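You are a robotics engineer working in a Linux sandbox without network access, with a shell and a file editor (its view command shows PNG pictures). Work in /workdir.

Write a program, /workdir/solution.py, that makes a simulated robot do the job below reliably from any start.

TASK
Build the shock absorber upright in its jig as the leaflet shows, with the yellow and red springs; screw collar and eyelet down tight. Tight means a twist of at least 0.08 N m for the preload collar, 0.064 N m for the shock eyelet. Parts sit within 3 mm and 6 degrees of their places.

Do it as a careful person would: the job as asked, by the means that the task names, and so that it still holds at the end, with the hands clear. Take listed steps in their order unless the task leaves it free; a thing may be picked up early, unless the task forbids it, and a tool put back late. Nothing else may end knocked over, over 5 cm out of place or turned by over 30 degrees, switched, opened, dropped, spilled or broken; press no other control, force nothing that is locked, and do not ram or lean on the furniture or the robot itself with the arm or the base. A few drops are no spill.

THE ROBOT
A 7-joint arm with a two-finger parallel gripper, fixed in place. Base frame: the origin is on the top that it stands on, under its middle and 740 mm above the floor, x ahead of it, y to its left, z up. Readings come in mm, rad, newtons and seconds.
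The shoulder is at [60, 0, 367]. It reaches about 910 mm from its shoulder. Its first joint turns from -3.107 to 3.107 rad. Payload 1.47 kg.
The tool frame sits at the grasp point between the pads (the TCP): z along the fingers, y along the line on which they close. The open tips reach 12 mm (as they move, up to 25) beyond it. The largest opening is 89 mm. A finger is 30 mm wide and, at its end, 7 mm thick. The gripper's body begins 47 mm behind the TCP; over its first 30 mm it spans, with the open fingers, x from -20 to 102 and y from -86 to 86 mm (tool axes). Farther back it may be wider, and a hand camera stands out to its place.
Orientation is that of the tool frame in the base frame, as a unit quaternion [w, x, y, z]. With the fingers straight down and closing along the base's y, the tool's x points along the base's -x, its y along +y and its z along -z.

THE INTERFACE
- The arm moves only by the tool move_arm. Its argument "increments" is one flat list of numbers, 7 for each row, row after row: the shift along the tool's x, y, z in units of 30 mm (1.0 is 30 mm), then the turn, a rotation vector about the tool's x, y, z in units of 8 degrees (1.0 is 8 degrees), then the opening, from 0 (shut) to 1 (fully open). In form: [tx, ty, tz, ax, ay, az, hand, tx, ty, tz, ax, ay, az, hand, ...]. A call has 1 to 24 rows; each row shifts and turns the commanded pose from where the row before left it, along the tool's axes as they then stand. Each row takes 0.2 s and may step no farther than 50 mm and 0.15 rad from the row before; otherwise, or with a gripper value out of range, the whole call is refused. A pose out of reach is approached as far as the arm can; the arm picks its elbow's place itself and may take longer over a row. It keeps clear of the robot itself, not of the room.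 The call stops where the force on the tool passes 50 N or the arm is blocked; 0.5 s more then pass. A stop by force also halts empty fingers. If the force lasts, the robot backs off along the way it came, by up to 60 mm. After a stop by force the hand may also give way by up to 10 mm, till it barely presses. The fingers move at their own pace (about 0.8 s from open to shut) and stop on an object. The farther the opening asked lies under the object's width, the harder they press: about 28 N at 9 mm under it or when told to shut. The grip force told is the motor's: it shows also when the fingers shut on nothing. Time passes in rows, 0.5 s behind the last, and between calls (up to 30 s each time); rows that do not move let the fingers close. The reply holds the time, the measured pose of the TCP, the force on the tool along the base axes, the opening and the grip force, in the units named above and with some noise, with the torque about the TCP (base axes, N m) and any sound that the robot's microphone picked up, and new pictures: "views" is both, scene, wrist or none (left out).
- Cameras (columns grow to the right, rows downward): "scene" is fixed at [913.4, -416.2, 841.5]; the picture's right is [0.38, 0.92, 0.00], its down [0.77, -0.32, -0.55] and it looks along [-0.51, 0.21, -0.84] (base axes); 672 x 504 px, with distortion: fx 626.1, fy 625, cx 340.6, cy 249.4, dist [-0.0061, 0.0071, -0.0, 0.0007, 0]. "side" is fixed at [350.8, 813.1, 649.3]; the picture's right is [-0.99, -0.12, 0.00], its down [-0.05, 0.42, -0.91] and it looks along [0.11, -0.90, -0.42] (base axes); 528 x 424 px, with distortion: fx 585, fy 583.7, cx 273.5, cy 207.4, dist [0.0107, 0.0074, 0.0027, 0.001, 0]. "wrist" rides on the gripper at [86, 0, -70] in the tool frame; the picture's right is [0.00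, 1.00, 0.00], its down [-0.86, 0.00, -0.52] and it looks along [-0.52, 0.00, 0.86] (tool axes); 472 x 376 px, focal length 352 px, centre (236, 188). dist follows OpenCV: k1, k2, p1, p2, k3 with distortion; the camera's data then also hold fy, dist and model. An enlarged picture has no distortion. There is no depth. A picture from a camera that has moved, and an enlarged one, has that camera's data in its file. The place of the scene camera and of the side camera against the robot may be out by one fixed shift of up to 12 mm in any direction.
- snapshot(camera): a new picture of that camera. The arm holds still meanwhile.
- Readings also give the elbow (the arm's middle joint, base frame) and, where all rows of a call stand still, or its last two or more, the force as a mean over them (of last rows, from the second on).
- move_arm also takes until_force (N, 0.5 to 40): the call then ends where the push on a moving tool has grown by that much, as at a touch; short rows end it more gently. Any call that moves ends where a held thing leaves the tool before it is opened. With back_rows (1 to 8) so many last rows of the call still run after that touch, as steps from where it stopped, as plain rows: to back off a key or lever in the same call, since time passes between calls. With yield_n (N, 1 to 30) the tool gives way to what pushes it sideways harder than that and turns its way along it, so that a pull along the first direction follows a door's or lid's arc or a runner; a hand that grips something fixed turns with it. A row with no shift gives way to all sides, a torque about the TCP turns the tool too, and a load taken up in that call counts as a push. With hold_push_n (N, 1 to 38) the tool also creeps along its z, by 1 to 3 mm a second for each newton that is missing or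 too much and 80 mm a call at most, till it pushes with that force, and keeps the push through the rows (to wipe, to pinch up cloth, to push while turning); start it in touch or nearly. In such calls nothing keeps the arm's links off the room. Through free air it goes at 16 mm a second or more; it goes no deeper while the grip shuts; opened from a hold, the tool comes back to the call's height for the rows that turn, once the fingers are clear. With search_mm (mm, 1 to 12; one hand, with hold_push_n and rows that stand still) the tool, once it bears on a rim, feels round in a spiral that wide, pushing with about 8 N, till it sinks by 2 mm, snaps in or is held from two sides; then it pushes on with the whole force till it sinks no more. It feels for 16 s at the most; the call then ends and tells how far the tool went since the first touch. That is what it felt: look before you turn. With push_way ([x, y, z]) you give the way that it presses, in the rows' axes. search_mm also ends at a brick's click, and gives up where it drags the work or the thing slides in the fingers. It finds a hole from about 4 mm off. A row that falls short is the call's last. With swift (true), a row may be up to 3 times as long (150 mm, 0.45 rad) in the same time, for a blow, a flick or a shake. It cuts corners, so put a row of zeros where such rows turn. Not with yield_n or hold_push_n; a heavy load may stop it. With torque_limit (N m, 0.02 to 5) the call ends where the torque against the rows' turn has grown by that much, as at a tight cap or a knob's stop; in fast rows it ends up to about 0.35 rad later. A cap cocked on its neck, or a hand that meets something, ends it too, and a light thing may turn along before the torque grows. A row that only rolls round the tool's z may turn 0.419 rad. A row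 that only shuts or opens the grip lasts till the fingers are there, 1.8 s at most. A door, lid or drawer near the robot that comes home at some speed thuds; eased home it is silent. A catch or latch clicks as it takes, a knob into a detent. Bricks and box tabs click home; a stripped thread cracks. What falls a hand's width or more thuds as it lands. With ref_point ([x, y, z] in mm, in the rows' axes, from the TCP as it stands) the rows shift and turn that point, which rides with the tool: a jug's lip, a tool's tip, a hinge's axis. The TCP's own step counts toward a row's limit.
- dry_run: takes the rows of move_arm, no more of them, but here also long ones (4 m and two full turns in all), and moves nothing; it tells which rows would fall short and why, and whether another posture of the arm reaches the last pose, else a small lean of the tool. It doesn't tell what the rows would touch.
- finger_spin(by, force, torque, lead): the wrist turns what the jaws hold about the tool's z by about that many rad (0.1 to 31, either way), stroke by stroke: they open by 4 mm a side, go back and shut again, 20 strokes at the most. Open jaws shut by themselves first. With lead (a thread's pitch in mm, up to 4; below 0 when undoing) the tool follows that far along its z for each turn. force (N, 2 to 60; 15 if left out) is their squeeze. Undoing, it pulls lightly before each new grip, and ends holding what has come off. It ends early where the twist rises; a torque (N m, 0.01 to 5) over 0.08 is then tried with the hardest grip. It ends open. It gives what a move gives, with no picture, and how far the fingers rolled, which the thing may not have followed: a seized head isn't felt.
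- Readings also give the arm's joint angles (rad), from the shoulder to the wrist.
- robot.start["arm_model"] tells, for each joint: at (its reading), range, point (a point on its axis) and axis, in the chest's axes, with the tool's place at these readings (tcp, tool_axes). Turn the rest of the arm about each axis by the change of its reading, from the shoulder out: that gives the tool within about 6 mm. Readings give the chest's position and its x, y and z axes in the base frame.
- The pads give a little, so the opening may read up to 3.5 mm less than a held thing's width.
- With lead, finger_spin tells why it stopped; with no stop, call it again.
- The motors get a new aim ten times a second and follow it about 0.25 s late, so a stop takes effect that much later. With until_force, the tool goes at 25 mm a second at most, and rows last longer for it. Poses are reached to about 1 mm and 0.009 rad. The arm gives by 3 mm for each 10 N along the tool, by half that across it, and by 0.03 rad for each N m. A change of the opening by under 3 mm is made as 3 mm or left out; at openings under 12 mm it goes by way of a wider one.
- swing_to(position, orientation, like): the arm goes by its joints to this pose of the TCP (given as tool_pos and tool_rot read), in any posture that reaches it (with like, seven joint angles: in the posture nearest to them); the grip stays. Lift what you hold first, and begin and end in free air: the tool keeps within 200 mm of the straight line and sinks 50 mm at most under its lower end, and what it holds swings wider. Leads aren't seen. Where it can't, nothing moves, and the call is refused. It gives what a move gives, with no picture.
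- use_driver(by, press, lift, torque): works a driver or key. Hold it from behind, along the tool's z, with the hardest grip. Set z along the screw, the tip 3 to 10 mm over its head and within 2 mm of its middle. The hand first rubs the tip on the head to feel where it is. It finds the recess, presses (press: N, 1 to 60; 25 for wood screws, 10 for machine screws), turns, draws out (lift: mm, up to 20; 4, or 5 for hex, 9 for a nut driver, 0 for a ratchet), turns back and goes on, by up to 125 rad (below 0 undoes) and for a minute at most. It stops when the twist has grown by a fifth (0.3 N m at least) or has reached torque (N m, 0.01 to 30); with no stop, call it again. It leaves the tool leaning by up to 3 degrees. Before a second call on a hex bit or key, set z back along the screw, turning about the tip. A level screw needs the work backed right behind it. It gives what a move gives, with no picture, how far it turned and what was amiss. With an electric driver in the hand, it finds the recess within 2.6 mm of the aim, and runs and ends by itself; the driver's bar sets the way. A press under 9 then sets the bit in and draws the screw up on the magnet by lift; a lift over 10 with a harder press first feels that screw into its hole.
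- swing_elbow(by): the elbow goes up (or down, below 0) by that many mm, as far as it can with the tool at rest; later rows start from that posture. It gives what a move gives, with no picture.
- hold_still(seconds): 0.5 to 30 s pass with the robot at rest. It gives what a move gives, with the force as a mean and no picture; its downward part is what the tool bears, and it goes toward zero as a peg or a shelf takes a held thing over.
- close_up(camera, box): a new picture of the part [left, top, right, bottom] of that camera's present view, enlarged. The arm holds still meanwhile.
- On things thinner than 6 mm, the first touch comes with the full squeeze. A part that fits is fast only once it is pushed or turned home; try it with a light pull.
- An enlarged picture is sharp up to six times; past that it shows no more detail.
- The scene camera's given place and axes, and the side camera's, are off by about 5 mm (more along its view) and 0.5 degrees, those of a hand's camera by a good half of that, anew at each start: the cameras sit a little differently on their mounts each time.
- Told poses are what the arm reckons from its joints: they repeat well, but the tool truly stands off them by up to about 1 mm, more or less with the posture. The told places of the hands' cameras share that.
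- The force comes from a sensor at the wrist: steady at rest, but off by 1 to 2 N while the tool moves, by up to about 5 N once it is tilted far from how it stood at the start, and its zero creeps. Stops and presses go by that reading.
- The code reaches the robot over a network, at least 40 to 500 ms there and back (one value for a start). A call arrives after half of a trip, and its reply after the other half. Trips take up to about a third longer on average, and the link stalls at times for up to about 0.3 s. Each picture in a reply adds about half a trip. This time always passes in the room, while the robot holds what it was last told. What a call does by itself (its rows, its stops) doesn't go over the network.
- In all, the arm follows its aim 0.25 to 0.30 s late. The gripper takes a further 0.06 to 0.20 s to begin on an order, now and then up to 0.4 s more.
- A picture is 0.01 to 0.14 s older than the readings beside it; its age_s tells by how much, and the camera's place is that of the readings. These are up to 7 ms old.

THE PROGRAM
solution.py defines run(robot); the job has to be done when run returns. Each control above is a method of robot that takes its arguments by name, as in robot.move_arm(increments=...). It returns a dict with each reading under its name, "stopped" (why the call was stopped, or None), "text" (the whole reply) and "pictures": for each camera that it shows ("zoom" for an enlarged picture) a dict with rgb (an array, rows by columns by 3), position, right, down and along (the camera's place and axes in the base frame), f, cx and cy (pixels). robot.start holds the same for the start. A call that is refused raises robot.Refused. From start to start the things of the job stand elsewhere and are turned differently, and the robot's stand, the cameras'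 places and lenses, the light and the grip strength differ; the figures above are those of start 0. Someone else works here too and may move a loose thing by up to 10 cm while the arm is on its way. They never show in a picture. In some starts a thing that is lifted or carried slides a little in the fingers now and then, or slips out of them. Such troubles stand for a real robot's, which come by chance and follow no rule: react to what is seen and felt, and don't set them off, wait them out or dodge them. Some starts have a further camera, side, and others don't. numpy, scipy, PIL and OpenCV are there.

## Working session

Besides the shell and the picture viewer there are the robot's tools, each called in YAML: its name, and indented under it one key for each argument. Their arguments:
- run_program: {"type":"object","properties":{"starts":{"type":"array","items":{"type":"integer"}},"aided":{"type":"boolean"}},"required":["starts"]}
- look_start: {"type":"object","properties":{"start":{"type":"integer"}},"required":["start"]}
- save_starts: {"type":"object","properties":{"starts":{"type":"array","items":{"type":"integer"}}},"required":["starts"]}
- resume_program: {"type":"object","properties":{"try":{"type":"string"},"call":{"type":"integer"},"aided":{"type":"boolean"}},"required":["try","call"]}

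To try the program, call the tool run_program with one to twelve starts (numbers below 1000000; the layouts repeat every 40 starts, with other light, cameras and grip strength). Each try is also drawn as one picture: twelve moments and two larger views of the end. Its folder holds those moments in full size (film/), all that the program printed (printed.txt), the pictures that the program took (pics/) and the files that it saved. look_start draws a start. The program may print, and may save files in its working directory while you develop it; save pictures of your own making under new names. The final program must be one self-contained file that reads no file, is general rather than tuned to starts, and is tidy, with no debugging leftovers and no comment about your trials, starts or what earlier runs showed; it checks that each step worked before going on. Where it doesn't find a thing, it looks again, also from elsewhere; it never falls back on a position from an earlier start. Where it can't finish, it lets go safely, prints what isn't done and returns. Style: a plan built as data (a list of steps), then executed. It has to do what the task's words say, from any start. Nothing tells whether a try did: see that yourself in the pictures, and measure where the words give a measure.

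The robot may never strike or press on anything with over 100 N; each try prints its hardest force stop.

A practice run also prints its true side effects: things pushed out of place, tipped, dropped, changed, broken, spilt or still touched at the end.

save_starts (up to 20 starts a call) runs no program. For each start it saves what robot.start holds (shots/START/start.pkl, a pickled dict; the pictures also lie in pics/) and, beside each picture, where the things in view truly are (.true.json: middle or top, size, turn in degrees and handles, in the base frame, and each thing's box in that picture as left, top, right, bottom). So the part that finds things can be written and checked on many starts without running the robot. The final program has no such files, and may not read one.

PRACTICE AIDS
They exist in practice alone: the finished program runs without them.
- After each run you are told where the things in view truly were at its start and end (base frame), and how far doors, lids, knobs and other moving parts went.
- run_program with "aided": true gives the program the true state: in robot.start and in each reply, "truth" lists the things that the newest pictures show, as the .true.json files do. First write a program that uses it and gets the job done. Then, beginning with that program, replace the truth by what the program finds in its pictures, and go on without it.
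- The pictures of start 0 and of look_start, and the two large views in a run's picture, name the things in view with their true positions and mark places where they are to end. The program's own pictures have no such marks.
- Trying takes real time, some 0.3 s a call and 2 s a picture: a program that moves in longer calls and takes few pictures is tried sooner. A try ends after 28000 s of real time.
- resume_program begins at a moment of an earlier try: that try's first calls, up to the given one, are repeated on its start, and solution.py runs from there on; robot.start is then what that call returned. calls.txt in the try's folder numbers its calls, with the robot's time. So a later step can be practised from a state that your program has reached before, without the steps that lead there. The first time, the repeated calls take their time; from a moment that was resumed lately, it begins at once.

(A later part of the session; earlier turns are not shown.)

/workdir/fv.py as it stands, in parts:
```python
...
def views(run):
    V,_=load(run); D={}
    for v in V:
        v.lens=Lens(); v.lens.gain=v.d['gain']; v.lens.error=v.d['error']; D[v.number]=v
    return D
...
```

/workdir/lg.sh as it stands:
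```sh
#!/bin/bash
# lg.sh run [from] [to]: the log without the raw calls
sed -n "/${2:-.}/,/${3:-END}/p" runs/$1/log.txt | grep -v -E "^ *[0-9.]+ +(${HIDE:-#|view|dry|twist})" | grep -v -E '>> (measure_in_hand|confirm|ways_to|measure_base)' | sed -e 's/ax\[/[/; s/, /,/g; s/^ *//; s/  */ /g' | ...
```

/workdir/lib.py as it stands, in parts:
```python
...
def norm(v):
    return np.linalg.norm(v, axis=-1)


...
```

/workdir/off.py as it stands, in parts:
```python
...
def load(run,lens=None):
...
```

```bash
cd /workdir; grep 'rec red' runs/033_start2/log.txt | cut -c1-170 | head -4; ./lg.sh 033_start6 '>> assemble:coupler' '>> assemble:red' | head -50; cat src/30_vision.py
```

```text
  59.4  rec red spring 0.91 [574.8, -232.5, 43.7] ax[0.002, -0.001, 1.0] yaw48.1 2.9s  TRUE [575.0, -233.0, 43.0] tilt0 yaw24.0
 477.8  rec red spring 0.91 [591.7, -296.1, 44.8] ax[-0.005, -0.012, 1.0] yaw67.2 2.4s  TRUE [592.0, -296.0, 43.0] tilt0 yaw13.0
 666.8  rec red spring 0.95 [591.7, -296.0, 43.2] ax[-0.0, 0.001, 1.0] yaw9.7 2.4s  TRUE [592.0, -296.0, 43.0] tilt0 yaw13.0
 723.6  rec red spring 0.91 [406.3, -300.9, 145.7] ax[-0.002, 0.003, 1.0] yaw-33.9 2.7s  TRUE [407.0, -301.0, 145.0] tilt0 yaw-26.0
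576.9 >> assemble:coupler
591.0 rec coupler 0.76 [369.3,66.5,15.4] [0.009,-0.001,1.0] yaw0.3 0.7s TRUE [369.0,67.0,15.0] tilt0 yaw-50.0
591.0 options 16 1.1s
591.0 >> pick:coupler
598.5 entered cost 1.31 of 16 last [373.3,71.4,40.1] [-0.401,-0.507,-0.763] yaw-127.5 x [-0.46,-0.61,0.65] [(0.17,-40),53.8]
600.2 fit coupler 0.84 [368.8,66.7,15.4] [0.009,-0.001,1.0] yaw0.3 d [-0.46,0.19,-0.0] r [-0.0,-0.0,0.0] TRUE [369.0,67.0,15.0] tilt0 yaw-50.0
611.5 !! pick the coupler slipped out of the fingers
611.5 !! assemble the coupler slipped out of the fingers
611.5 >> recover:
616.8 >> survey:
639.2 rec jig 0.58 [499.5,25.2,28.0] [0.001,-0.002,1.0] yaw1.2 0.4s TRUE [500.0,26.0,28.0] tilt0 yaw180.0
639.2 rec green spring 0.97 [289.5,-0.6,43.1] [-0.012,0.001,1.0] yaw175.0 2.5s TRUE [290.0,0.0,43.0] tilt0 yaw180.0
639.2 rec red spring 0.89 [386.1,-44.5,44.0] [-0.006,0.003,1.0] yaw118.4 3.1s TRUE [386.0,-44.0,43.0] tilt0 yaw126.0
639.2 rec cup 0.77 [382.0,200.3,14.4] [-0.105,-0.023,0.994] yaw0.8 0.4s TRUE [382.0,200.0,15.0] tilt0 yaw-78.0
639.2 rec eyelet 0.80 [554.6,174.5,14.8] [-0.445,-0.895,-0.033] yaw153.6 1.1s TRUE [555.0,175.0,14.0] tilt94 yaw-27.0
639.2 rec coupler 0.70 [369.9,68.4,16.2] [-0.034,-0.009,0.999] yaw-0.5 1.4s TRUE [370.0,68.0,15.0] tilt0 yaw-53.0
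639.2 >> check_stack:
657.9 rec yellow spring 0.99 [499.1,25.3,87.2] [-0.0,0.004,1.0] yaw-172.6 2.2s TRUE [499.0,26.0,87.0] tilt0 yaw-167.0
657.9 seating yellow spring beside 0.2 above -0.1 lean 0.2
657.9 >> assemble:coupler
671.9 rec coupler 0.82 [370.3,67.7,15.4] [0.005,0.002,1.0] yaw0.0 1.2s TRUE [370.0,68.0,15.0] tilt0 yaw-53.0
671.9 options 16 0.9s
671.9 >> pick:coupler
679.5 entered cost 1.29 of 16 last [374.1,72.7,40.2] [-0.392,-0.514,-0.763] yaw-127.0 x [-0.46,-0.61,0.65] [(0.17,-40),53.8]
681.2 fit coupler 0.85 [369.6,68.0,15.4] [0.005,0.002,1.0] yaw0.0 d [-0.66,0.3,-0.0] r [0.0,-0.0,-0.0] TRUE [370.0,68.0,15.0] tilt0 yaw-53.0
693.0 fit coupler 0.84 [-12.2,0.1,23.3] [0.654,0.017,-0.757] yaw-119.4 d [-0.08,0.08,-0.05] r [0.76,-0.92,0.67] TRUE [370.0,68.0,90.0] tilt1 yaw-53.0
693.0 best coupler 0.85 [-12.3,0.1,23.3] [0.654,0.026,-0.756] yaw-119.1 0.5s
693.0 >> put_on:coupler
698.9 entered cost 0.49 of 24 last [502.0,30.6,132.0] [-0.26,-0.601,-0.756] yaw-111.4 x [-0.28,-0.7,0.65] []
706.2 best body 0.81 [499.7,25.1,114.9] [-0.001,-0.001,1.0] yaw-0.1 0.5s
707.8 fit coupler 0.85 [-12.4,-0.2,23.1] [0.651,0.013,-0.759] yaw-119.5 d [-0.2,-0.29,-0.21] r [-0.15,0.18,-0.13] TRUE [500.0,25.0,223.0] tilt1 yaw-38.0
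707.8 best coupler 0.84 [-12.5,-0.2,23.1] [0.652,0.013,-0.759] yaw-119.5 0.5s
723.8 letgo coupler [498.9,25.1,107.4] [-0.003,-0.006,1.0] yaw14.9 height -0.0
736.7 rec coupler 0.76 [498.8,24.4,107.3] [0.0,0.006,1.0] yaw14.9 0.9s TRUE [499.0,25.0,107.0] tilt0 yaw-38.0
736.7 seating coupler beside 1.1 above -0.1 lean 0.4
736.7 >> assemble:red spring
# ---------------------------------------------------------------- seeing

def smooth(image, sigma):
    return cv2.GaussianBlur(image, (0, 0), sigma)


def sample(image, uv):
    """The image's values at the pixel places uv (... x 2); nought outside."""
    flat = np.clip(uv, -9, 9999).astype(np.float32).reshape(-1, uv.shape[-2], 2)
    values = cv2.remap(image, flat, None, cv2.INTER_LINEAR)
    return values.reshape(uv.shape[:-1] + image.shape[2:])


class Lens:
    """What has been learnt about a camera: its colour cast, and its error on the hand."""

    def __init__(self):
        self.gain = np.ones(3, np.float32)
        self.error = np.eye(4)


class View:
    """A picture with its camera. For the wrist camera, the hand is its fingers and its load as (shape, pose in the tool)."""

    def __init__(self, picture, lens, tool=None, hand=()):
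        self.rgb, self.lens, self.tool, self.hand = np.asarray(picture["rgb"]), lens, tool, hand
        self.told = pose(picture["position"], np.column_stack([picture[k] for k in ("right", "down", "along")]))
        self.focal = np.array([picture["f"], picture.get("fy") or picture["f"]], float)
        self.centre = np.array([picture["cx"], picture["cy"]], float) - 0.5
        self.size = np.array(self.rgb.shape[1::-1])
        self.masks = {}

    @property
    def camera(self):
        return self.told if self.tool is None else self.tool @ self.lens.error @ inverse(self.tool) @ self.told

    @property
    def eye(self):
        return self.camera[:3, 3]

    def from_hand(self):
        """The same view as one of the hand's load, with the tool frame in place of the base frame."""
        view = copy.copy(self)
        view.told, view.tool, view.hand = inverse(self.tool) @ self.told, np.eye(4), self.hand[:1]
        return view

    def project(self, points):
        local = moved(inverse(self.camera), points)
        return self.centre + self.focal * local[..., :2] / np.maximum(local[..., 2:], 1e-3)

    def pixel(self, point):
        """Millimetres per pixel at a point."""
        return norm(point - self.eye) / self.focal[0]

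    def sees(self, points, screens=()):
        """Which points lie in the picture and behind neither the hand nor a screen (shape, pose)."""
        uv, eye = self.project(points), self.eye
        seen = np.all((uv > 2) & (uv < self.size - 3), 1)
        for shape, T in [*((shape, self.tool @ T) for shape, T in self.hand), *screens]:
            seen[seen] = ~shape.hides(moved(inverse(T), points[seen]), moved(inverse(T), eye))
        return seen

    def image(self):
        return smooth(self.rgb.astype(np.float32) * self.lens.gain, 0.9)

    def edges(self):
        """Squared contrast times (cos, sin) of twice its direction, in units of a faint edge."""
        level = smooth(self.image.mean(2), 4)[..., None] + 25
        gx, gy = (cv2.Sobel(self.image, cv2.CV_32F, *order) / level for order in ((1, 0), (0, 1)))
        field = np.dstack([np.sum(gx * gx - gy * gy, 2), np.sum(2 * gx * gy, 2)])
        return field / np.float32(max(0.15 ** 2, 6 * np.median(norm(field))))

    def paleness(self):
        """High on the grey board and the white leaflet, low on wood, walls and floor."""
        red, blue = self.image[..., 0], self.image[..., 2]
        return smooth((blue - red - 8) / (blue + red + 20), 1)

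    def mask(self, colour):
        """How surely each pixel has this colour, from 0 to 1."""
        if colour not in self.masks:
            r, g, b = np.moveaxis(self.image, 2, 0)
            grey = (r + g + b) / 3
            if colour == "red":
                excess = (r - np.maximum(g, b)) / (r + 12) - 0.36
            elif colour == "green":
                excess = (g - np.maximum(r, b)) / (g + 12) - 0.14
            elif colour == "blue":
                excess = (b - r) / (b + 12) - 0.38
            elif colour == "yellow":
                yellowness = (g - b) / (g + 8)
                around = cv2.morphologyEx(smooth(yellowness, 2), cv2.MORPH_OPEN, np.ones((25, 25), np.uint8))
                excess = np.minimum(yellowness - 0.34 - 0.6 * np.clip(around, 0, 0.3), 0.26 - np.abs(g / (r + 1) - 0.82))
            else:
                excess = np.minimum(0.56 - grey / np.percentile(grey, 85), 0.29 - np.ptp(self.image, axis=2) / (grey + 20))
            self.masks[colour] = np.clip(0.5 + 5 * excess, 0, 1).astype(np.float32)
        return self.masks[colour]


def doubled_normal(direction):
    """(cos, sin) of twice the angle of the normal to an image direction."""
    x, y = np.moveaxis(unit(direction), -1, 0)
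    return np.stack([y * y - x * x, -2 * x * y], -1)


def visible_outline(shape, T, view, screens):
    points, directions, weights = shape.outline(moved(inverse(T), view.eye))
    points, directions = moved(T, points), directions @ T[:3, :3].T
    seen = view.sees(points, screens)
    return points[seen], directions[seen], weights[seen]


def match_edges(shape, T, view, reach, screens):
    """Pairs the shape's edges with those of the picture.

    Gives points, the directions across their edges, the picture's offsets along these, weights,
    and the (found, expected) amount of edge."""
    points, directions, weights = visible_outline(shape, T, view, screens)
    if len(points) < 8:
        return None
    across = unit(np.cross(directions, points - view.eye))
    pixel = view.pixel(points.mean(0))
    reach = max(reach, 0.9 * pixel)
    step = max(0.6 * pixel, reach / 14)
    offsets = step * np.arange(-np.ceil(2 * reach / step) - 1, np.ceil(2 * reach / step) + 2)
    uv = view.project(points)
    lines = uv[:, None] + offsets[:, None] * (view.project(points + across) - uv)[:, None]
    normal = doubled_normal(view.project(points + 0.5 * directions) - uv)
    strength = np.sqrt(np.maximum(np.sum(sample(view.edges, lines) * normal[:, None], 2), 0))
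    before, here, after = strength[:, :-2], strength[:, 1:-1], strength[:, 2:]
    places = offsets[1:-1] + step * np.clip(0.5 * (after - before) / np.maximum(2 * here - before - after, 1e-6), -1, 1)
    merit = ((here > before) & (here >= after)) * here ** 2 / (here ** 2 + 1) * np.exp(-0.5 * (places / reach) ** 2)
    best = np.arange(len(points)), np.argmax(merit * here ** 0.3, 1)
    found = weights * merit[best]
    return points, across, places[best], found, (found.sum(), weights.sum())


def match_wire(spring, T, view, reach, screens):
    """As match_edges, for a spring: pairs its wire with the pixels of its colour, both ways."""
    points, directions = moved(T, spring.wire), spring.wire_way @ T[:3, :3].T
    seen = view.sees(points, screens)
    rows, columns = np.nonzero(view.mask(spring.colour) > 0.5)
    if seen.sum() < 20 or len(rows) < 20:
        return None
    points, directions = points[seen], directions[seen]
    across = unit(np.cross(directions, points - view.eye))
    uv = view.project(points)
    stride = view.project(points + across) - uv
    pixels = np.column_stack([columns, rows])
    pixels = pixels[np.all((pixels > uv.min(0) - 8 * norm(stride).max()) & (pixels < uv.max(0) + 8 * norm(stride).max()), 1)]
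    if len(pixels) < 20:
        return None
    pixels = pixels[np.random.default_rng(0).permutation(len(pixels))[:1500]]
    own = np.r_[cKDTree(uv).query(pixels)[1], np.arange(len(uv))]
    partner = np.vstack([pixels, pixels[cKDTree(pixels).query(uv)[1]]])
    offsets = np.sum((partner - uv[own]) * stride[own], 1) / norm(stride[own]) ** 2
    apart = norm(partner - uv[own]) / norm(stride[own])
    slack = np.r_[np.full(len(pixels), spring.WIRE + 0.5 * view.pixel(T[:3, 3])), np.full(len(uv), 0.6)]
    near = 1 / (1 + (np.maximum(apart - slack, 0) / max(reach, 0.4)) ** 2)
    share = np.r_[np.full(len(pixels), 0.4 * len(uv) / len(pixels)), np.full(len(uv), 0.2)]
    covered = near[:len(pixels)].mean() * near[len(pixels):].mean()
    return points[own], across[own], offsets, share * near, (covered * len(uv), len(uv))


def match(shape, *arguments):
    return (match_wire if isinstance(shape, Spring) else match_edges)(shape, *arguments)


def agreement(shape, T, views, screens=(), reach=0.45):
    """The share of the shape's expected edges (or wire) that the views show where they should be."""
    matches = [match(shape, T, view, reach, screens) for view in views]
    found, expected = np.sum([(0, 1e-6)] + [m[4] for m in matches if m], 0)
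    return found / expected


FREE = (30, 30, 30, 1, 1, 1)
ON_BOARD = (30, 30, 0.01, 1e-4, 1e-4, 1)


def fit(shape, guess, views, freedom=FREE, axes=np.eye(3), reaches=(3, 2, 1.2, 0.7, 0.45), screens=()):
    """Moves the shape from the guess till it fits the views. Gives (agreement, pose).

    Freedom tells how far it may be expected to shift along and turn about the given axes."""
    T = guess
    spring_back = np.diag(1 / np.square(freedom))
    for reach in np.repeat(reaches, 2):
        away = np.r_[(T - guess)[:3, 3] @ axes, rotvec_of(T @ inverse(guess)) @ axes]
        H, g = spring_back + np.diag([0.5, 0.5, 0.5, 150, 150, 150]), -spring_back @ away
        for found in filter(None, (match(shape, T, view, reach, screens) for view in views)):
            points, across, offsets, weights, _ = found
            J = np.hstack([across @ axes, np.cross(points - T[:3, 3], across) @ axes])
            H, g = H + 4 * (J.T * weights) @ J, g + 4 * (J.T * weights) @ offsets
        step = np.linalg.solve(H, g)
        T = shift(axes @ step[:3]) @ turn(axes @ step[3:], T[:3, 3]) @ T
    return agreement(shape, T, views, screens), T


def best_fit(shape, guesses, views, **options):
    """Fits the more promising guesses roughly and the best of those fully."""
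    if len(guesses) > 14:
        guesses = sorted(guesses, key=lambda T: -agreement(shape, T, views, options.get("screens", ()), 2.5))[:14]
    rough = sorted((fit(shape, guess, views, reaches=(4, 2), **options) for guess in guesses), key=lambda f: -f[0])
    return max((fit(shape, T, views, reaches=(2, 1.2, 0.7, 0.45), **options) for _, T in rough[:3]), key=lambda f: f[0])


def shifted(T):
    """Guesses round a pose."""
    return [shift([x, y, 0]) @ T for x in (0, -3, 3) for y in (0, -3, 3)]


def calibrate(lens, shape, T, views):
    """Finds the wrist camera's error on the hand from views of one thing that stands on the board."""
    spring_back = np.diag(1 / np.square([3, 3, 3, 0.006, 0.006, 0.006]))
    for reach in np.repeat((4, 3, 2, 1.2, 0.7, 0.45), 3):
        H, g = np.eye(9) * 0.1, np.zeros(9)
        H[:6, :6] += spring_back
        g[:6] -= spring_back @ np.r_[lens.error[:3, 3], rotvec_of(lens.error)]
        for view in views:
            found = match(shape, T, view, reach, ())
            if found:
                points, across, offsets, weights, _ = found
                local, way = moved(inverse(view.tool), points), across @ view.tool[:3, :3]
                J = np.column_stack([-way, -np.cross(local, way), across[:, :2], np.cross(points - T[:3, 3], across)[:, 2]])
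                H, g = H + (J.T * weights) @ J, g + (J.T * weights) @ offsets
        step = np.linalg.solve(H, g)
        lens.error = shift(step[:3]) @ turn(step[3:6]) @ lens.error
        T = shift([*step[6:8], 0]) @ turn(Z * step[8], T[:3, 3]) @ T
    return T
```

```bash
cd /workdir; grep -l -E 'slipped|left the tool' runs/*/log.txt runs/*/printed.txt 2>/dev/null | sed 's/\/[a-z]*.txt//' | sort -u | while read d; do echo "$d: $(grep -h -E '!!.*(slipped|left the tool)' $d/log.txt 2>/dev/null | head -2 | cut -c1-90 | tr '\n' '|')"; done; ls runs | wc -l; ls runs | tr '\n' ' '
```

```text
runs/025_start0:  767.1 !! put_on the red spring slipped out of the fingers| 767.1 !! assemble the red spring slipped out of the fingers|
runs/033_start14:  163.0 !! pick the arm was stopped: stopped in row 5: the held thing left the tool; the co| 163.0 !! assemble the arm was stopped: stopped in row 5: the held thing left the tool; th|
runs/033_start6:  611.5 !! pick the coupler slipped out of the fingers| 611.5 !! assemble the coupler slipped out of the fingers|
72
003_start5 004_start7 005_start7 006_start7 007_start7 008_start7 009_start7 010_start7 011_start7 012_start7 013_start7 014_start7 015_start7 016_start7 017_start7 018_start7 019_start7 020_start47 020_start7 021_start16 021_start3 022_start40 022_start41 022_start48 022_start49 022_start52 022_start53 022_start60 022_start66 022_start67 022_start72 022_start74 022_start76 023_start0 023_start7 024_start0 024_start7 025_start0 025_start7 026_start0 027_start5 028_start0 028_start7 029_start1 029_start10 029_start11 029_start12 029_start13 029_start2 029_start3 029_start4 029_start5 029_start6 029_start8 029_start9 030_start0 030_start1 031_start0 031_start1 032_start3 033_start11 033_start12 033_start14 033_start15 033_start17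 033_start18 033_start2 033_start20 033_start3 033_start5 033_start6 033_start8 
```

```bash
cd /workdir; cat src/20_shapes.py src/40_kinematics.py; cat off.py; cat tools.py | head -60
```

```text
# ---------------------------------------------------------------- solids

def slab_span(start, way, half):
    """Where rays enter and leave the layer |coordinate| < half."""
    way = np.where(np.abs(way) < 1e-9, 1e-9, way)
    return -start / way - half / np.abs(way), -start / way + half / np.abs(way)


def circle_span(start, way, radius):
    """Where rays enter and leave a cylinder round the z axis."""
    a = np.sum(way[:, :2] ** 2, 1) + 1e-12
    middle = -np.sum(start[:, :2] * way[:, :2], 1) / a
    square = middle ** 2 - (np.sum(start[:, :2] ** 2, 1) - radius ** 2) / a
    half = np.sqrt(np.abs(square)) * np.sign(square)
    return middle - half, middle + half


def spread(low, high, spacing):
    return np.linspace(low, high, int(np.ceil((high - low) / spacing)) + 1)


def line_edges(a, b, spacing, weight=1.0):
    """Points, directions and weights along a straight edge."""
    a, b = np.asarray(a, float), np.asarray(b, float)
    count = int(np.ceil(norm(b - a) / spacing))
    points = a + (b - a) * ((np.arange(count) + 0.5) / count)[:, None]
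    return points, np.tile(unit(b - a), (count, 1)), np.full(count, weight)


def loop_edges(corners, spacing):
    return joined(line_edges(a, b, spacing) for a, b in zip(corners, np.roll(corners, 1, 0)))


def rectangle(half_x, half_y, z):
    return np.array([[half_x, half_y, z], [-half_x, half_y, z], [-half_x, -half_y, z], [half_x, -half_y, z]])


def joined(pieces):
    return tuple(np.concatenate(column) for column in zip(*pieces))


class Box:
    def __init__(self, x, y, z, place=np.eye(4)):
        spans = np.sort(np.array([x, y, z], float), 1)
        self.half = (spans[:, 1] - spans[:, 0]) / 2
        self.place = place @ shift(spans.mean(1))

    def distance(self, points):
        out = np.abs(points) - self.half
        return norm(np.maximum(out, 0)) + np.minimum(out.max(-1), 0)

    def blocks(self, start, way):
        enter, leave = slab_span(start, way, self.half - 0.2)
        return np.maximum(enter.max(1), 0) < np.minimum(leave.min(1), 1)

    def edges(self, eye, spacing):
        top, bottom = (rectangle(*self.half * [1, 1, side]) for side in (1, -1))
        return joined([loop_edges(top, spacing), loop_edges(bottom, spacing)]
                      + [line_edges(a, b, spacing) for a, b in zip(top, bottom)])

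    def surface(self, spacing):
        grid = np.array(list(itertools.product(*(spread(-h, h, spacing) for h in self.half))))
        return grid[self.distance(grid) > -1e-6]


class Tube:
    """A cylinder along z with rounded rims and perhaps a bore."""

    def __init__(self, radius, z, bore=0.0, fillet=0.6, place=np.eye(4)):
        self.radius, self.bore, self.fillet = radius, bore, fillet
        self.half = np.array([radius, radius, abs(z[1] - z[0]) / 2])
        self.place = place @ shift([0, 0, np.mean(z)])

    def distance(self, points):
        out = np.stack([norm(points[..., :2]) - self.radius, np.abs(points[..., 2]) - self.half[2]], -1)
        return norm(np.maximum(out, 0)) + np.minimum(out.max(-1), 0)

    def blocks(self, start, way):
        skin = 0.1 + 0.3 * self.fillet
        low, high = slab_span(start[:, 2], way[:, 2], self.half[2] - skin)
        enter, leave = circle_span(start, way, self.radius - skin)
        enter, leave = np.maximum(np.maximum(enter, low), 0), np.minimum(np.minimum(leave, high), 1)
        if not self.bore:
            return enter < leave
        hole = circle_span(start, way, self.bore + 0.1)
        return (enter < leave) & ~((hole[0] <= enter) & (leave <= hole[1]))

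    def edges(self, eye, spacing):
        radius, height, fillet = self.radius, self.half[2], self.fillet
        pieces = []
        for up in (Z, -Z):
            out = self.spokes(radius, spacing)
            along = np.cross(Z, out)
            core = out * (radius - fillet) + up * (height - fillet)
            side = unit(np.cross(along, eye - core))
            side *= np.sign(np.sum(side * (out + up), 1))[:, None]
            outline = (np.sum(side * out, 1) >= 0) & (side @ up >= 0)
            rim = core + fillet * np.where(outline[:, None], side, unit(out + up))
            pieces.append((rim, along, np.where(outline, 1.0, 0.3 if fillet < 2 else 0.0)))
            if self.bore:
                out = self.spokes(self.bore, spacing)
                pieces.append((out * self.bore + up * height, np.cross(Z, out), np.full(len(out), 0.7)))
        if norm(eye[:2]) > radius + 1:
            for side in (1, -1):
                out = radius * heading(np.arctan2(eye[1], eye[0]) + side * np.arccos(radius / norm(eye[:2])))
                foreshortening = np.sin(angle_between(eye, Z))
                pieces.append(line_edges(out - Z * (height - fillet), out + Z * (height - fillet),
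                                         spacing / max(foreshortening, 0.2)))
        return joined(pieces)

    def surface(self, spacing):
        wall = self.spokes(self.radius, spacing) * self.radius
        return np.concatenate([wall + Z * z for z in spread(-self.half[2], self.half[2], spacing)])

    @staticmethod
    def spokes(radius, spacing):
        return heading(np.linspace(0, 2 * np.pi, max(12, int(2 * np.pi * radius / spacing)), endpoint=False))


def bar(a, b, wide, thick, across):
    """A box from point a to point b that is `thick` along the direction `across`."""
    way = np.subtract(b, a)
    return Box((-thick / 2, thick / 2), (-wide / 2, wide / 2), (0, norm(way)), frame(a, way, across))


class Shape:
    """A rigid thing made of solids. Marks are edges drawn on it besides those of the solids."""

    def __init__(self, *solids, marks=None, spacing=1.6):
        self.solids, self.marks, self.spacing = solids, marks, spacing
        self.inward = [inverse(solid.place) for solid in solids]
        corners = np.concatenate([moved(solid.place, solid.half * list(itertools.product((1, -1), repeat=3)))
                                  for solid in solids])
        self.low, self.high = corners.min(0), corners.max(0)

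    def distance(self, points):
        return np.min([solid.distance(moved(T, points)) for solid, T in zip(self.solids, self.inward)], 0)

    def hides(self, points, eye):
        hidden = np.zeros(len(points), bool)
        for solid, T in zip(self.solids, self.inward):
            start = moved(T, points)
            hidden |= solid.blocks(start, moved(T, eye) - start)
        return hidden

    def surface(self, spacing):
        return np.concatenate([moved(solid.place, solid.surface(spacing)) for solid in self.solids])

    def outline(self, eye):
        """Points, directions and weights of the edges that show from the eye."""
        pieces = [self.marks] if self.marks else []
        for solid, T in zip(self.solids, self.inward):
            points, directions, weights = solid.edges(moved(T, eye), self.spacing)
            pieces.append((moved(solid.place, points), directions @ T[:3, :3], weights))
        points, directions, weights = joined(pieces)
        shown = (weights > 0) & ~self.hides(points, eye)
        return points[shown], directions[shown], weights[shown]


class Spring(Shape):
    """A right-handed coil with closed ends; as an obstacle it counts as its envelope."""
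    WIRE = 1.5

    def __init__(self, length, coils, colour):
        super().__init__(Tube(18, (-length / 2, length / 2), bore=14.6))
        self.colour = colour
        turns = np.linspace(0, coils, int(coils * 72) + 1)
        end, rise = length / 2 - self.WIRE, 2.3
        height = np.interp(turns, [0, 0.9, coils - 0.9, coils], [-end, rise - end, end - rise, end])
        self.wire = 16.3 * heading(2 * np.pi * turns) + height[:, None] * Z
        self.wire_way = unit(np.gradient(self.wire, axis=0))


# ---------------------------------------------------------------- kinematics

class Kinematics:
    """Forward and inverse kinematics for many postures at once."""

    def __init__(self, start):
        model = start["arm_model"]
        chest = pose(start["chest position"], np.transpose(start["chest axes"]))
        self.at = np.array(model["at"])
        self.low, self.high = np.transpose(model["range"])
        self.points = moved(chest, model["point"])
        self.axes = unit(np.array(model["axis"]) @ chest[:3, :3].T)
        self.tool = chest @ frame(model["tcp"], model["tool_axes"][2], model["tool_axes"][0])
        self.skews = np.array([np.cross(np.eye(3), axis) for axis in self.axes])

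    def forward(self, q):
        """Tool poses, joint points and joint axes of the postures q (n x 7)."""
        change = (np.atleast_2d(q) - self.at)[..., None, None]
        turns = np.eye(3) + np.sin(change) * self.skews + (1 - np.cos(change)) * (self.skews @ self.skews)
        R, p = np.tile(np.eye(3), (len(change), 1, 1)), np.zeros((len(change), 3))
        points, axes = [], []
        for j in range(7):
            points.append(R @ self.points[j] + p)
            axes.append(R @ self.axes[j])
            R = R @ turns[:, j]
            p = points[-1] - R @ self.points[j]
        T = np.tile(np.eye(4), (len(change), 1, 1))
        T[:, :3, :3], T[:, :3, 3] = R @ self.tool[:3, :3], R @ self.tool[:3, 3] + p
        return T, np.stack(points, 1), np.stack(axes, 1)

    def solve(self, goals, q, rounds, swivel=None):
        """Postures near q that reach the goals; with a swivel they also drift towards that turn of the upper arm."""
        q = np.array(q, float)
        for k in range(rounds + 1):
            T, points, axes = self.forward(q)
            error = np.hstack([(goals - T)[:, :3, 3] / 300,
                               rotvec_of(goals[:, :3, :3] @ T[:, :3, :3].transpose(0, 2, 1))])
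            if k == rounds:
                return q, norm(error) < 0.004
            J = np.concatenate([np.cross(axes, T[:, None, :3, 3] - points) / 300, axes], 2)
            back = J @ np.linalg.inv(J.transpose(0, 2, 1) @ J + 1e-3 * np.eye(6))
            step = (back @ error[..., None])[..., 0]
            if swivel is not None and k < rounds - 4:
                pull = -0.3 * q * [0, 0, 1, 0, 0.1, 0, 0.1]
                pull[:, 2] += 0.3 * swivel
                step += pull - (back @ (pull[:, None] @ J).transpose(0, 2, 1))[..., 0]
            q += step * np.minimum(1, 0.6 / np.maximum(np.abs(step).max(1, keepdims=True), 1e-9))
            if swivel is not None:
                q[:, [4, 6]] = wrap(q[:, [4, 6]])

    def room(self, q):
        """How far each posture is from the nearest end of a joint."""
        return np.minimum(q - self.low, self.high - q).min(-1)


from lib import *
import lib, pickle, glob, time
from tools import montage
def load(run,lens=None):
    V=[]; lens=lens or Lens(); sl=Lens()
    with open(run+'/views.pkl','rb') as f:
        while True:
            try: d=pickle.load(f)
            except EOFError: break
            d['rgb']=cv2.imdecode(d.pop('jpg'),1)[:,:,::-1].copy()
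            v=View(d,lens if d['tool'] is not None else sl,d['tool'],([(fingers(d['opening']),np.eye(4))]+([(SHAPES[d['load'][0]],d['load'][1])] if d.get('load') else [])) if d['tool'] is not None else ()); v.tag=d['tag']; v.truth=d['truth']; v.d=d; v.number=d['number']; V.append(v)
    return V,lens
def draw(v,items,gain=1.5,scale=1):
    im=(255*(np.clip(v.rgb*v.lens.gain,0,255)/255.)**(1/gain)).astype(np.uint8)[:,:,::-1].copy()
    if scale!=1: im=cv2.resize(im,None,fx=scale,fy=scale,interpolation=cv2.INTER_CUBIC)
    for shape,T in items:
        P=moved(T,shape.wire[::2]) if isinstance(shape,Spring) else visible_outline(shape,T,v,())[0]
        for u in (v.project(P)+0.5)*scale-0.5:
            if np.all(np.abs(u)<5000): cv2.circle(im,(int(u[0]*16),int(u[1]*16)),10,(0,255,0),-1,cv2.LINE_AA,4)
    return im
def board_of(T):
    b=T['body']; B=frame([0,0,0],Z,heading((b['yaw']-90)*DEG)); B[:2,3]=b['centre'][:2]; return B@shift([178,76,0])
RUNS=sorted(glob.glob('runs/02[12]_*'))
def prep(r):
    V,lens=load(r); T=V[-1].truth; B=board_of(T); J=B@shift([0,35,28])
    cal=[v for v in V if v.tag.startswith('cal')]
    P=moved(B,np.array([[x,y,8] for x in np.arange(-100,100,5) for y in np.arange(-50,120,5) if np.hypot(x,y-35)>62]))
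    c=np.concatenate([sample(v.rgb.astype(np.float32),v.project(P[v.sees(P)])) for v in cal[:2]])
    g=np.median(c.mean(1,keepdims=True)/(c+1),0); lens.gain=g.astype(np.float32)
    J1=calibrate(lens,SHAPES['jig'],J,cal)
    return V,lens,T,B,J1
def starts_for(name,p,tilt=None):
    if name=='eyelet': return [frame(p,heading(a),heading(a+np.pi/2)) for a in np.arange(0,360,30)*DEG]
    axes=[Z]+[np.sin(24*DEG)*heading(a)+np.cos(24*DEG)*Z for a in np.arange(6)*np.pi/3]
    if 'spring' in name:
        if tilt and tilt>40: axes=[np.sin(t*DEG)*heading(a)+np.cos(t*DEG)*Z for t in (55,90) for a in np.arange(8)*np.pi/4]
        return [frame(p,a,heading(k*np.pi/2)) for a in axes for k in range(4)]
    return [frame(p,a) for a in axes]
import numpy as np, cv2, glob, json, pickle, os, sys
def montage(files, out, cols=3, scale=1.0, labels=None):
    ims=[cv2.imread(f) if isinstance(f,str) else f for f in files]
    ims=[cv2.resize(i,None,fx=scale,fy=scale,interpolation=cv2.INTER_AREA if scale<1 else cv2.INTER_CUBIC) for i in ims]
    h=max(i.shape[0] for i in ims); w=max(i.shape[1] for i in ims)
    rows=(len(ims)+cols-1)//cols
    M=np.zeros((rows*h,cols*w,3),np.uint8)
    for k,i in enumerate(ims):
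        i=i.copy()
        lab=labels[k] if labels else (files[k] if isinstance(files[k],str) else str(k))
        cv2.putText(i,str(lab)[-40:],(4,14),0,0.45,(0,255,255),1)
        M[(k//cols)*h:(k//cols)*h+i.shape[0],(k%cols)*w:(k%cols)*w+i.shape[1]]=i
    cv2.imwrite(out,M)
def truth(s):
    T={}
    for f in glob.glob('shots/%d/pics/*.true.json'%s):
        for t in json.load(open(f))['things']: T[t['name']]=t
    return T
def proj(pic,P):
    d=np.asarray(P,float)-pic['position']; z=d@pic['along']
    return np.stack([pic['cx']+pic['f']*(d@pic['right'])/z,pic['cy']+pic.get('fy',pic['f'])*(d@pic['down'])/z],-1)
def rect(pic,o,ex,ey,xr,yr,s=6,grid=10,gain=1.0):
    xs=np.arange(xr[0],xr[1],1/s); ys=np.arange(yr[0],yr[1],1/s)
    P=np.asarray(o,float)+xs[None,:,None]*np.asarray(ex,float)+ys[:,None,None]*np.asarray(ey,float)
    uv=proj(pic,P).astype(np.float32)
    im=cv2.remap(np.ascontiguousarray(pic['rgb'][:,:,::-1]),uv[...,0],uv[...,1],cv2.INTER_CUBIC)
    im=(255*(im/255.)**(1/gain)).astype(np.uint8)
    if grid:
        for x in range(int(np.ceil(xr[0]/grid))*grid,int(xr[1]),grid):
            c=int(round((x-xr[0])*s)); im[::4,c]=(0,255,255); cv2.putText(im,str(x),(c+2,im.shape[0]-4),0,0.4,(0,255,0),1)
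        for y in range(int(np.ceil(yr[0]/grid))*grid,int(yr[1]),grid):
            c=int(round((y-yr[0])*s)); im[c,::4]=(0,255,255); cv2.putText(im,str(y),(2,c-2),0,0.4,(0,255,0),1)
    return im
def lp(f): return pickle.load(open(f,'rb'))
def loadpic(f):
    p=json.load(open(f.replace('.png','.json')))
    for k in ('position','right','down','along'): p[k]=np.array(p[k],float)
    p['rgb']=np.ascontiguousarray(cv2.imread(f)[:,:,::-1]); return p
```

```bash
cd /workdir; awk '$1>=735 && $1<=770' runs/025_start0/log.txt | grep -v -E ' view ' | sed -e 's/, /,/g; s/^ *//; s/  */ /g' | cut -c1-200 | tail -32; ls runs/033_start14; cat runs/033_start14/printed.txt
```

```text
736.8 #439 swing 0 [263.6,-136.8,159.2] F [-0.3,-0.7,-0.1] T [0.1,-0.02,-0.01] w 88.8 q [-0.73,-0.1,-0.07,2.7,0.31,0.97,2.48] 
737.9 #440 move_ 1 [263.7,-136.6,159.2] F [-0.33,-0.72,-0.12] T [0.09,-0.03,-0.01] w 88.8 q [-0.73,-0.1,-0.06,2.7,0.31,0.97,2.48] 
737.9 rec red spring 0.95 [282.3,-91.1,43.3] ax[-0.0,-0.004,1.0] yaw164.1 3.1s TRUE [282.0,-91.0,43.0] tilt0 yaw162.0
737.9 >> ways_to_grip:red spring
737.9 options 8 0.5s
737.9 >> pick:red spring
743.9 #442 move_ 2 [263.7,-136.6,159.2] F [-0.31,-0.73,-0.1] T [0.1,-0.01,-0.01] w 52.0 q [-0.73,-0.1,-0.06,2.7,0.31,0.97,2.48] 
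745.8 #443 swing 0 [260.1,-103.0,151.5] F [-0.3,-0.9,-0.1] T [0.13,-0.02,-0.05] w 52.0 q [-0.17,-0.09,-0.26,2.7,-0.1,0.99,2.61] 
747.6 #444 swing 0 [288.1,-85.7,155.7] F [-0.4,-1.0,-0.2] T [0.11,-0.03,-0.01] w 52.0 q [0.45,-0.09,-0.51,2.71,-0.51,1.01,2.74] 
748.6 #445 move_ 1 [288.2,-85.9,155.7] F [-0.46,-0.96,-0.21] T [0.12,-0.05,-0.01] w 52.0 q [0.45,-0.09,-0.51,2.71,-0.51,1.01,2.74] 
748.6 entered cost 1.11 of 8 last [288.4,-85.7,80.9] ax[-0.402,-0.364,-0.84] yaw-137.6 x [-0.62,-0.57,0.54] [(0.0,-33),52]
750.3 #447 move_ 2 [288.1,-85.9,155.7] F [-0.49,-0.95,-0.16] T [0.11,-0.03,-0.02] w 52.0 q [0.45,-0.09,-0.51,2.71,-0.51,1.01,2.74] 
750.3 fit red spring 0.97 [281.9,-91.2,43.3] ax[0.001,-0.003,1.0] yaw164.1 d [-0.43,-0.17,0.0] r [-0.03,0.06,-0.0] TRUE [282.0,-91.0,43.0] tilt0 yaw162.0
754.5 #449 move_ 13 {'until_force': 7} [287.8,-86.9,94.5] F [-0.5,-0.9,-0.3] T [0.09,-0.04,-0.01] w 52.0 q [0.44,0.18,-0.49,2.71,-0.48,0.75,2.76] 
756.8 #450 move_ 7 {'until_force': 7} [287.5,-86.1,80.6] F [-0.3,-0.8,0.0] T [0.1,-0.03,-0.01] w 52.0 q [0.43,0.24,-0.48,2.7,-0.46,0.7,2.76] 
758.5 #451 move_ 2 [287.5,-86.1,80.7] F [-0.26,-0.79,0.11] T [0.08,-0.05,0.01] w 36.1 q [0.43,0.24,-0.48,2.7,-0.46,0.7,2.76] 
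760.0 #452 move_ 3 [287.5,-86.3,92.2] F [-0.6,-1.0,-0.8] T [0.1,-0.03,-0.01] w 36.1 q [0.44,0.19,-0.49,2.71,-0.47,0.75,2.76] 
761.9 #453 move_ 5 [287.6,-86.7,155.3] F [-0.5,-0.9,-0.9] T [0.08,-0.02,-0.01] w 36.1 q [0.44,-0.08,-0.5,2.71,-0.51,1.01,2.75] 
761.9 >> measure_in_hand:
761.9 fit red spring 0.93 [-14.0,-0.4,35.4] ax[0.547,0.002,-0.837] yaw62.5 d [-0.02,-0.41,-0.1] r [0.13,-0.02,-0.03] TRUE [283.0,-91.0,118.0] tilt1 yaw162.0
761.9 best red spring 0.93 [-13.5,-0.4,34.7] ax[0.552,-0.001,-0.834] yaw62.3 1.0s
761.9 >> put_on:red spring
765.1 #455 swing 0 [287.4,-86.4,189.9] F [-0.5,-0.6,-0.6] T [0.08,-0.04,0.0] w 36.1 q [0.44,-0.2,-0.47,2.69,-0.52,1.15,2.74] 
767.1 #456 swing 0 [399.3,-255.8,282.8] F [-0.5,-1.7,0.4] T [0.19,-0.07,-0.01] w 0.0 q [-0.16,-0.0,-0.22,2.23,-0.61,1.14,2.13] the held thing left the tool; the commanded pose is now the measured one 
767.1 !! put_on the red spring slipped out of the fingers
767.1 !! assemble the red spring slipped out of the fingers
767.1 >> recover:
768.6 #457 move_ 3 [399.7,-252.3,281.0] F [-0.52,-0.8,-0.23] T [0.1,-0.04,0.01] w 0.0 q [-0.16,-0.01,-0.22,2.24,-0.61,1.14,2.13] 
calls.txt
film
film.png
fits.pkl
log.txt
pics
printed.txt
solution.py
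views.pkl
Trouble: the arm was stopped: stopped in row 5: the held thing left the tool; the commanded pose is now the measured one.
Trouble: the collar slipped out of the fingers.
The shock absorber is built.
```

```bash
cd /workdir; awk '$1>=767' runs/025_start0/log.txt | grep -v -E ' view | #|dry' | sed -e 's/, /,/g; s/^ *//; s/  */ /g' | cut -c1-170 | head -40; cat runs/025_start0/printed.txt; ls dev
```

```text
767.1 !! put_on the red spring slipped out of the fingers
767.1 !! assemble the red spring slipped out of the fingers
767.1 >> recover:
771.6 >> survey:
796.1 rec jig 0.57 [407.0,-299.9,29.2] ax[0.001,-0.001,1.0] yaw135.6 0.5s TRUE [407.0,-300.0,28.0] tilt0 yaw135.0
796.1 rec green spring 0.99 [240.0,-169.2,43.3] ax[-0.008,-0.01,1.0] yaw126.7 3.2s TRUE [241.0,-170.0,43.0] tilt0 yaw135.0
796.1 rec red spring 0.75 [401.5,-217.3,31.4] ax[-0.206,-0.961,0.185] yaw165.7 4.7s TRUE [402.0,-218.0,32.0] tilt101 yaw167.0
796.1 rec cup 0.78 [401.5,-97.2,14.8] ax[0.015,0.072,0.997] yaw3.0 0.7s TRUE [402.0,-97.0,15.0] tilt0 yaw169.0
796.1 rec eyelet 0.81 [539.2,-219.6,15.4] ax[-0.894,0.426,-0.136] yaw65.0 1.1s TRUE [540.0,-220.0,14.0] tilt94 yaw-114.0
796.1 >> assemble:red spring
796.1 >> confirm:red spring
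819.5 rec red spring 0.96 [401.1,-218.5,32.8] ax[0.195,0.962,-0.193] yaw168.5 4.1s TRUE [402.0,-218.0,32.0] tilt101 yaw167.0
819.5 >> ways_to_grip:red spring
819.5 options 3 0.6s
819.5 >> pick:red spring
831.5 entered cost 2.46 of 3 last [407.0,-189.4,37.8] ax[-0.165,-0.814,-0.558] yaw-101.5 x [-0.11,-0.55,0.83] [(0.7,45),52]
833.2 fit red spring 0.95 [402.5,-219.2,32.8] ax[0.196,0.962,-0.192] yaw168.5 d [1.34,-0.72,0.01] r [0.06,-0.01,-0.02] TRUE [402.0,-218.0,32.0] tilt101 yaw167.0
845.3 >> measure_in_hand:
845.3 fit red spring 0.94 [12.4,-0.6,27.3] ax[-0.704,-0.003,-0.711] yaw89.6 d [-0.14,-0.68,-0.65] r [-0.22,-0.05,-0.3] TRUE [402.0,-217.0,107.0] tilt101 yaw167.0
845.3 best red spring 0.94 [12.7,-0.6,27.0] ax[-0.703,-0.003,-0.711] yaw87.8 0.9s
845.3 >> put_on:red spring
848.9 REFUSED swing_to it found no way there; nothing moved
850.6 REFUSED swing_to it found no way there; nothing moved
854.6 REFUSED swing_to it found no way there; nothing moved
854.6 REFUSED swing_to it found no way there; nothing moved
854.6 REFUSED swing_to it found no way there; nothing moved
854.6 REFUSED swing_to it found no way there; nothing moved
854.6 REFUSED swing_to it found no way there; nothing moved
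854.6 REFUSED swing_to it found no way there; nothing moved
854.6 REFUSED swing_to it found no way there; nothing moved
854.6 REFUSED swing_to it found no way there; nothing moved
854.6 REFUSED swing_to it found no way there; nothing moved
854.6 REFUSED swing_to it found no way there; nothing moved
854.6 REFUSED swing_to it found no way there; nothing moved
854.6 REFUSED swing_to it found no way there; nothing moved
854.6 REFUSED swing_to it found no way there; nothing moved
854.6 REFUSED swing_to it found no way there; nothing moved
854.6 REFUSED swing_to it found no way there; nothing moved
854.6 REFUSED swing_to it found no way there; nothing moved
854.6 REFUSED swing_to it found no way there; nothing moved
Trouble with 'put the red spring on': the red spring slipped out of the fingers.
The shock absorber is built.
collect.py
err.py
hooks.py
leaf.py
swing_exp.py
watchdog.py
```

```bash
cd /workdir; cat > tmp/mover.py <<'EOF'
import pickle,glob,numpy as np,os
for d in sorted(glob.glob('runs/02[3-9]_*')+glob.glob('runs/03*')):
    if not os.path.exists(d+'/views.pkl'): continue
    last={}; out=[]
    with open(d+'/views.pkl','rb') as f:
        while True:
            try: v=pickle.load(f)
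            except Exception: break
            for n,t in v['truth'].items():
                c=np.array(t['centre'],float)
                if n in last and np.linalg.norm(c-last[n][0])>12 and abs(c[2]-last[n][0][2])<15 and c[2]<50:
                    out.append((n,v['tag'],v['number'],int(np.linalg.norm(c-last[n][0])),last[n][1],t.get('yaw'),t.get('tilt')))
                last[n]=(c,t.get('yaw'))
    print(d,out)
EOF
python3 tmp/mover.py
```

```text
runs/023_start0 []
runs/023_start7 []
runs/024_start0 []
runs/024_start7 []
runs/025_start0 []
runs/025_start7 [('eyelet', 'survey:', 79, 58, 49.0, 73.0, 94)]
runs/029_start1 []
runs/029_start10 []
runs/029_start11 []
runs/029_start12 []
runs/029_start13 []
runs/029_start2 []
runs/029_start3 []
runs/029_start4 []
runs/029_start5 []
runs/029_start6 []
runs/029_start8 []
runs/029_start9 []
runs/033_start11 []
runs/033_start12 []
runs/033_start14 []
runs/033_start15 []
runs/033_start17 []
runs/033_start18 []
runs/033_start2 [('red spring', 'confirm:collar', 25, 65, 24.0, 14.0, 0)]
runs/033_start20 []
runs/033_start3 []
runs/033_start5 []
runs/033_start6 []
runs/033_start8 []
```

```bash
cd /workdir; awk '$1>=530 && $1<=586' runs/033_start14/log.txt | grep -E '#| fit ' | sed -e 's/, /,/g; s/^ *//; s/  */ /g; s/ q \[[^]]*\]//; s/move_//; s/the force on the tool changed.*//' | cut -c1-170; python3 fv.py 033_start14 'measure_in_hand' 0 0 2>&1 | tail -3; cat fv.py
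```

```text
530.2 #380  1 [504.9,169.6,254.5] F [-0.4,-0.6,-0.4] T [0.04,-0.05,-0.03] w 34.7 
530.2 fit yellow spring 0.97 [-3.2,-0.1,22.4] ax[0.547,-0.009,-0.837] yaw70.0 d [-0.41,-0.06,0.13] r [-0.11,-2.0,-0.11] TRUE [498.0,175.0,227.0] tilt3 yaw67.0
531.9 #382  1 [505.0,170.0,247.7] F [-0.2,-0.5,0.1] T [0.03,-0.03,-0.01] w 34.7 
533.0 #383  2 [505.3,170.4,243.8] F [-0.3,-0.1,0.0] T [-0.02,-0.04,0.0] w 34.7 
538.4 #384  24 {'until_force': 5} [504.1,171.3,184.3] F [-0.6,-0.3,-0.2] T [0.0,-0.07,-0.02] w 34.7 
543.8 #385  24 {'until_force': 5} [503.0,171.6,126.0] F [-0.1,-0.3,-0.1] T [-0.01,-0.04,0.0] w 34.7 
545.6 #386  9 {'until_force': 5} [503.4,171.8,116.8] F [-0.8,-0.7,0.6] T [0.02,-0.07,-0.04] w 34.7 stopped in row 6: 
546.6 #387  2 [503.2,171.8,120.9] F [-0.3,-0.5,-0.3] T [0.02,-0.03,-0.02] w 34.7 
546.6 fit yellow spring 0.93 [-3.2,0.0,22.6] ax[0.529,0.001,-0.848] yaw70.0 d [-0.0,0.15,0.17] r [0.48,1.19,0.3] TRUE [496.0,177.0,95.0] tilt1 yaw67.0
548.3 #389  1 [504.7,171.1,120.6] F [-0.3,-0.5,-0.2] T [0.03,-0.03,-0.03] w 34.7 
549.9 #390  7 {'until_force': 5} [505.5,170.3,113.7] F [-0.9,-0.6,0.4] T [0.01,-0.02,-0.01] w 34.7 stopped in row 5: 
550.9 #391  2 [505.2,170.4,117.8] F [-0.9,-0.2,-0.4] T [0.0,-0.09,-0.03] w 34.7 
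550.9 fit yellow spring 0.93 [-3.3,0.2,22.5] ax[0.531,0.01,-0.847] yaw70.3 d [-0.12,0.13,-0.12] r [0.42,-0.11,0.32] TRUE [499.0,176.0,91.0] tilt2 yaw67.0
552.5 #393  1 [505.4,170.5,117.4] F [-0.8,-0.2,-0.1] T [0.0,-0.1,-0.04] w 34.7 
553.8 #394  6 {'until_force': 5} [505.6,170.2,116.3] F [-0.2,-0.3,-0.4] T [0.02,0.01,0.0] w 34.7 stopped in row 3: 
554.8 #395  2 [505.3,170.3,119.7] F [-0.4,-0.6,0.0] T [0.04,-0.06,-0.04] w 34.7 
554.8 fit yellow spring 0.91 [-3.2,0.2,22.6] ax[0.53,0.012,-0.848] yaw70.4 d [0.11,0.07,0.14] r [0.05,0.08,0.12] TRUE [499.0,176.0,93.0] tilt2 yaw67.0
556.5 #397  1 [505.2,170.3,120.5] F [-0.2,-0.5,0.1] T [0.02,-0.03,-0.02] w 34.7 
557.9 #398  7 {'until_force': 5} [504.7,170.1,116.0] F [-0.6,-0.2,-0.2] T [0.0,-0.04,-0.01] w 34.7 stopped in row 4: 
559.0 #399  2 [504.7,171.9,119.8] F [-0.8,-0.1,-0.1] T [-0.02,-0.1,-0.03] w 34.7 
559.0 fit yellow spring 0.94 [-3.2,0.1,22.7] ax[0.536,0.012,-0.844] yaw70.5 d [-0.05,-0.19,0.02] r [0.01,-0.44,0.02] TRUE [498.0,177.0,93.0] tilt2 yaw67.0
560.6 #401  1 [505.7,170.9,120.5] F [-0.5,-0.1,0.0] T [-0.01,-0.05,-0.01] w 34.7 
561.9 #402  7 {'until_force': 5} [505.9,171.0,116.2] F [-0.5,-0.5,-0.3] T [0.0,0.0,0.0] w 34.7 stopped in row 4: 
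563.0 #403  2 [506.1,171.0,120.8] F [-0.4,-0.1,0.1] T [-0.03,-0.06,-0.01] w 34.7 
563.0 fit yellow spring 0.91 [-3.2,0.2,22.7] ax[0.536,0.011,-0.844] yaw70.6 d [0.01,0.13,0.03] r [-0.12,0.01,0.04] TRUE [500.0,177.0,95.0] tilt2 yaw67.0
564.6 #405  1 [505.1,169.9,120.3] F [-0.5,-0.3,0.4] T [-0.02,-0.07,-0.01] w 34.7 
566.2 #406  7 {'until_force': 5} [505.6,170.0,113.8] F [-0.6,-0.6,0.8] T [0.0,-0.01,0.0] w 34.7 stopped in row 5: 
567.2 #407  2 [505.5,169.7,117.7] F [-0.4,-0.2,-0.5] T [0.01,-0.03,-0.02] w 34.7 
567.2 fit yellow spring 0.91 [-3.4,0.4,22.5] ax[0.531,0.004,-0.848] yaw70.4 d [-0.13,0.2,-0.15] r [-0.38,0.38,-0.13] TRUE [499.0,176.0,91.0] tilt2 yaw67.0
568.9 #409  1 [506.0,169.2,117.5] F [-0.8,-0.1,-0.1] T [-0.02,-0.1,-0.03] w 34.7 
570.3 #410  6 {'until_force': 5} [505.8,169.5,113.7] F [-0.9,-0.8,1.3] T [0.03,-0.01,-0.03] w 34.7 stopped in row 4: 
571.4 #411  2 [505.7,169.1,117.4] F [-0.4,-0.4,0.2] T [0.0,-0.07,-0.03] w 34.7 
571.4 fit yellow spring 0.91 [-3.4,0.0,22.6] ax[0.531,0.009,-0.848] yaw70.5 d [-0.0,-0.35,0.07] r [0.23,-0.01,0.14] TRUE [499.0,175.0,91.0] tilt1 yaw67.0
573.0 #413  1 [504.4,171.6,118.0] F [-0.4,-0.4,0.4] T [0.01,-0.07,-0.03] w 34.7 
574.5 #414  6 {'until_force': 5} [504.8,171.0,114.0] F [-0.6,-0.6,0.6] T [-0.03,-0.03,0.0] w 34.7 stopped in row 5: 
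575.5 #415  2 [504.1,172.1,117.5] F [-0.7,-0.4,-0.2] T [0.02,-0.07,-0.04] w 34.7 
575.5 fit yellow spring 0.93 [-3.3,0.1,22.9] ax[0.529,0.01,-0.849] yaw70.5 d [0.11,0.02,0.24] r [0.06,0.11,0.01] TRUE [498.0,178.0,91.0] tilt2 yaw67.0
577.1 #417  1 [506.1,170.8,117.7] F [-0.3,-0.3,0.2] T [0.02,-0.04,-0.03] w 34.7 
578.4 #418  6 {'until_force': 5} [505.7,170.7,117.0] F [-0.5,-0.5,0.1] T [0.02,-0.07,-0.04] w 34.7 stopped in row 3: 
579.4 #419  2 [505.7,170.8,121.2] F [-0.5,-0.4,0.0] T [0.01,-0.07,-0.03] w 34.7 
579.4 fit yellow spring 0.92 [-3.3,0.0,22.8] ax[0.526,0.012,-0.85] yaw70.6 d [-0.06,-0.05,-0.08] r [0.07,0.2,0.1] TRUE [499.0,176.0,95.0] tilt2 yaw67.0
581.0 #421  1 [504.3,170.8,120.8] F [-0.4,-0.3,-0.2] T [0.01,-0.04,-0.02] w 34.7 
582.7 #422  7 {'until_force': 5} [504.9,171.0,113.9] F [-0.6,-0.6,0.5] T [-0.01,-0.09,-0.03] w 34.7 stopped in row 5: 
583.9 #423  2 [504.9,171.0,113.9] F [-0.64,-0.4,0.19] T [0.01,-0.1,-0.04] w 47.1 
  File "/workdir/tools.py", line 5, in montage
    h=max(i.shape[0] for i in ims); w=max(i.shape[1] for i in ims)
ValueError: max() iterable argument is empty
"""fv.py run pattern [first count]: draws logged fits on their views."""
import sys; sys.path.insert(0,'.')
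from off import *
import re
def fits(run):
    F=[]
    with open(run+'/fits.pkl','rb') as f:
        while True:
            try: F.append(pickle.load(f))
            except EOFError: return F
def views(run):
    V,_=load(run); D={}
    for v in V:
        v.lens=Lens(); v.lens.gain=v.d['gain']; v.lens.error=v.d['error']; D[v.number]=v
    return D
if __name__=='__main__':
    run='runs/'+sys.argv[1]; D=views(run); F=[f for f in fits(run) if re.search(sys.argv[2],'%s %s %s %.1f'%(f['kind'],f['name'],f['tag'],f['clock']))]
    a=int(sys.argv[3]) if len(sys.argv)>3 else 0; n=int(sys.argv[4]) if len(sys.argv)>4 else 8
    ims,labs=[],[]
    for f in F[a:a+n]:
        for k in f['views']:
            v=D[k].from_hand() if f['hand'] else D[k]
            ims.append(draw(v,[(SHAPES[f['name']],f['T'])],1.8)); labs.append('%.0f %s %.2f v%d'%(f['clock'],f['name'],f['score'],k))
    ims,labs=ims[:12],labs[:12]
    montage(ims,'tmp/m.png',min(4,len(ims)),0.8 if len(ims)>3 else 1,labs)
```

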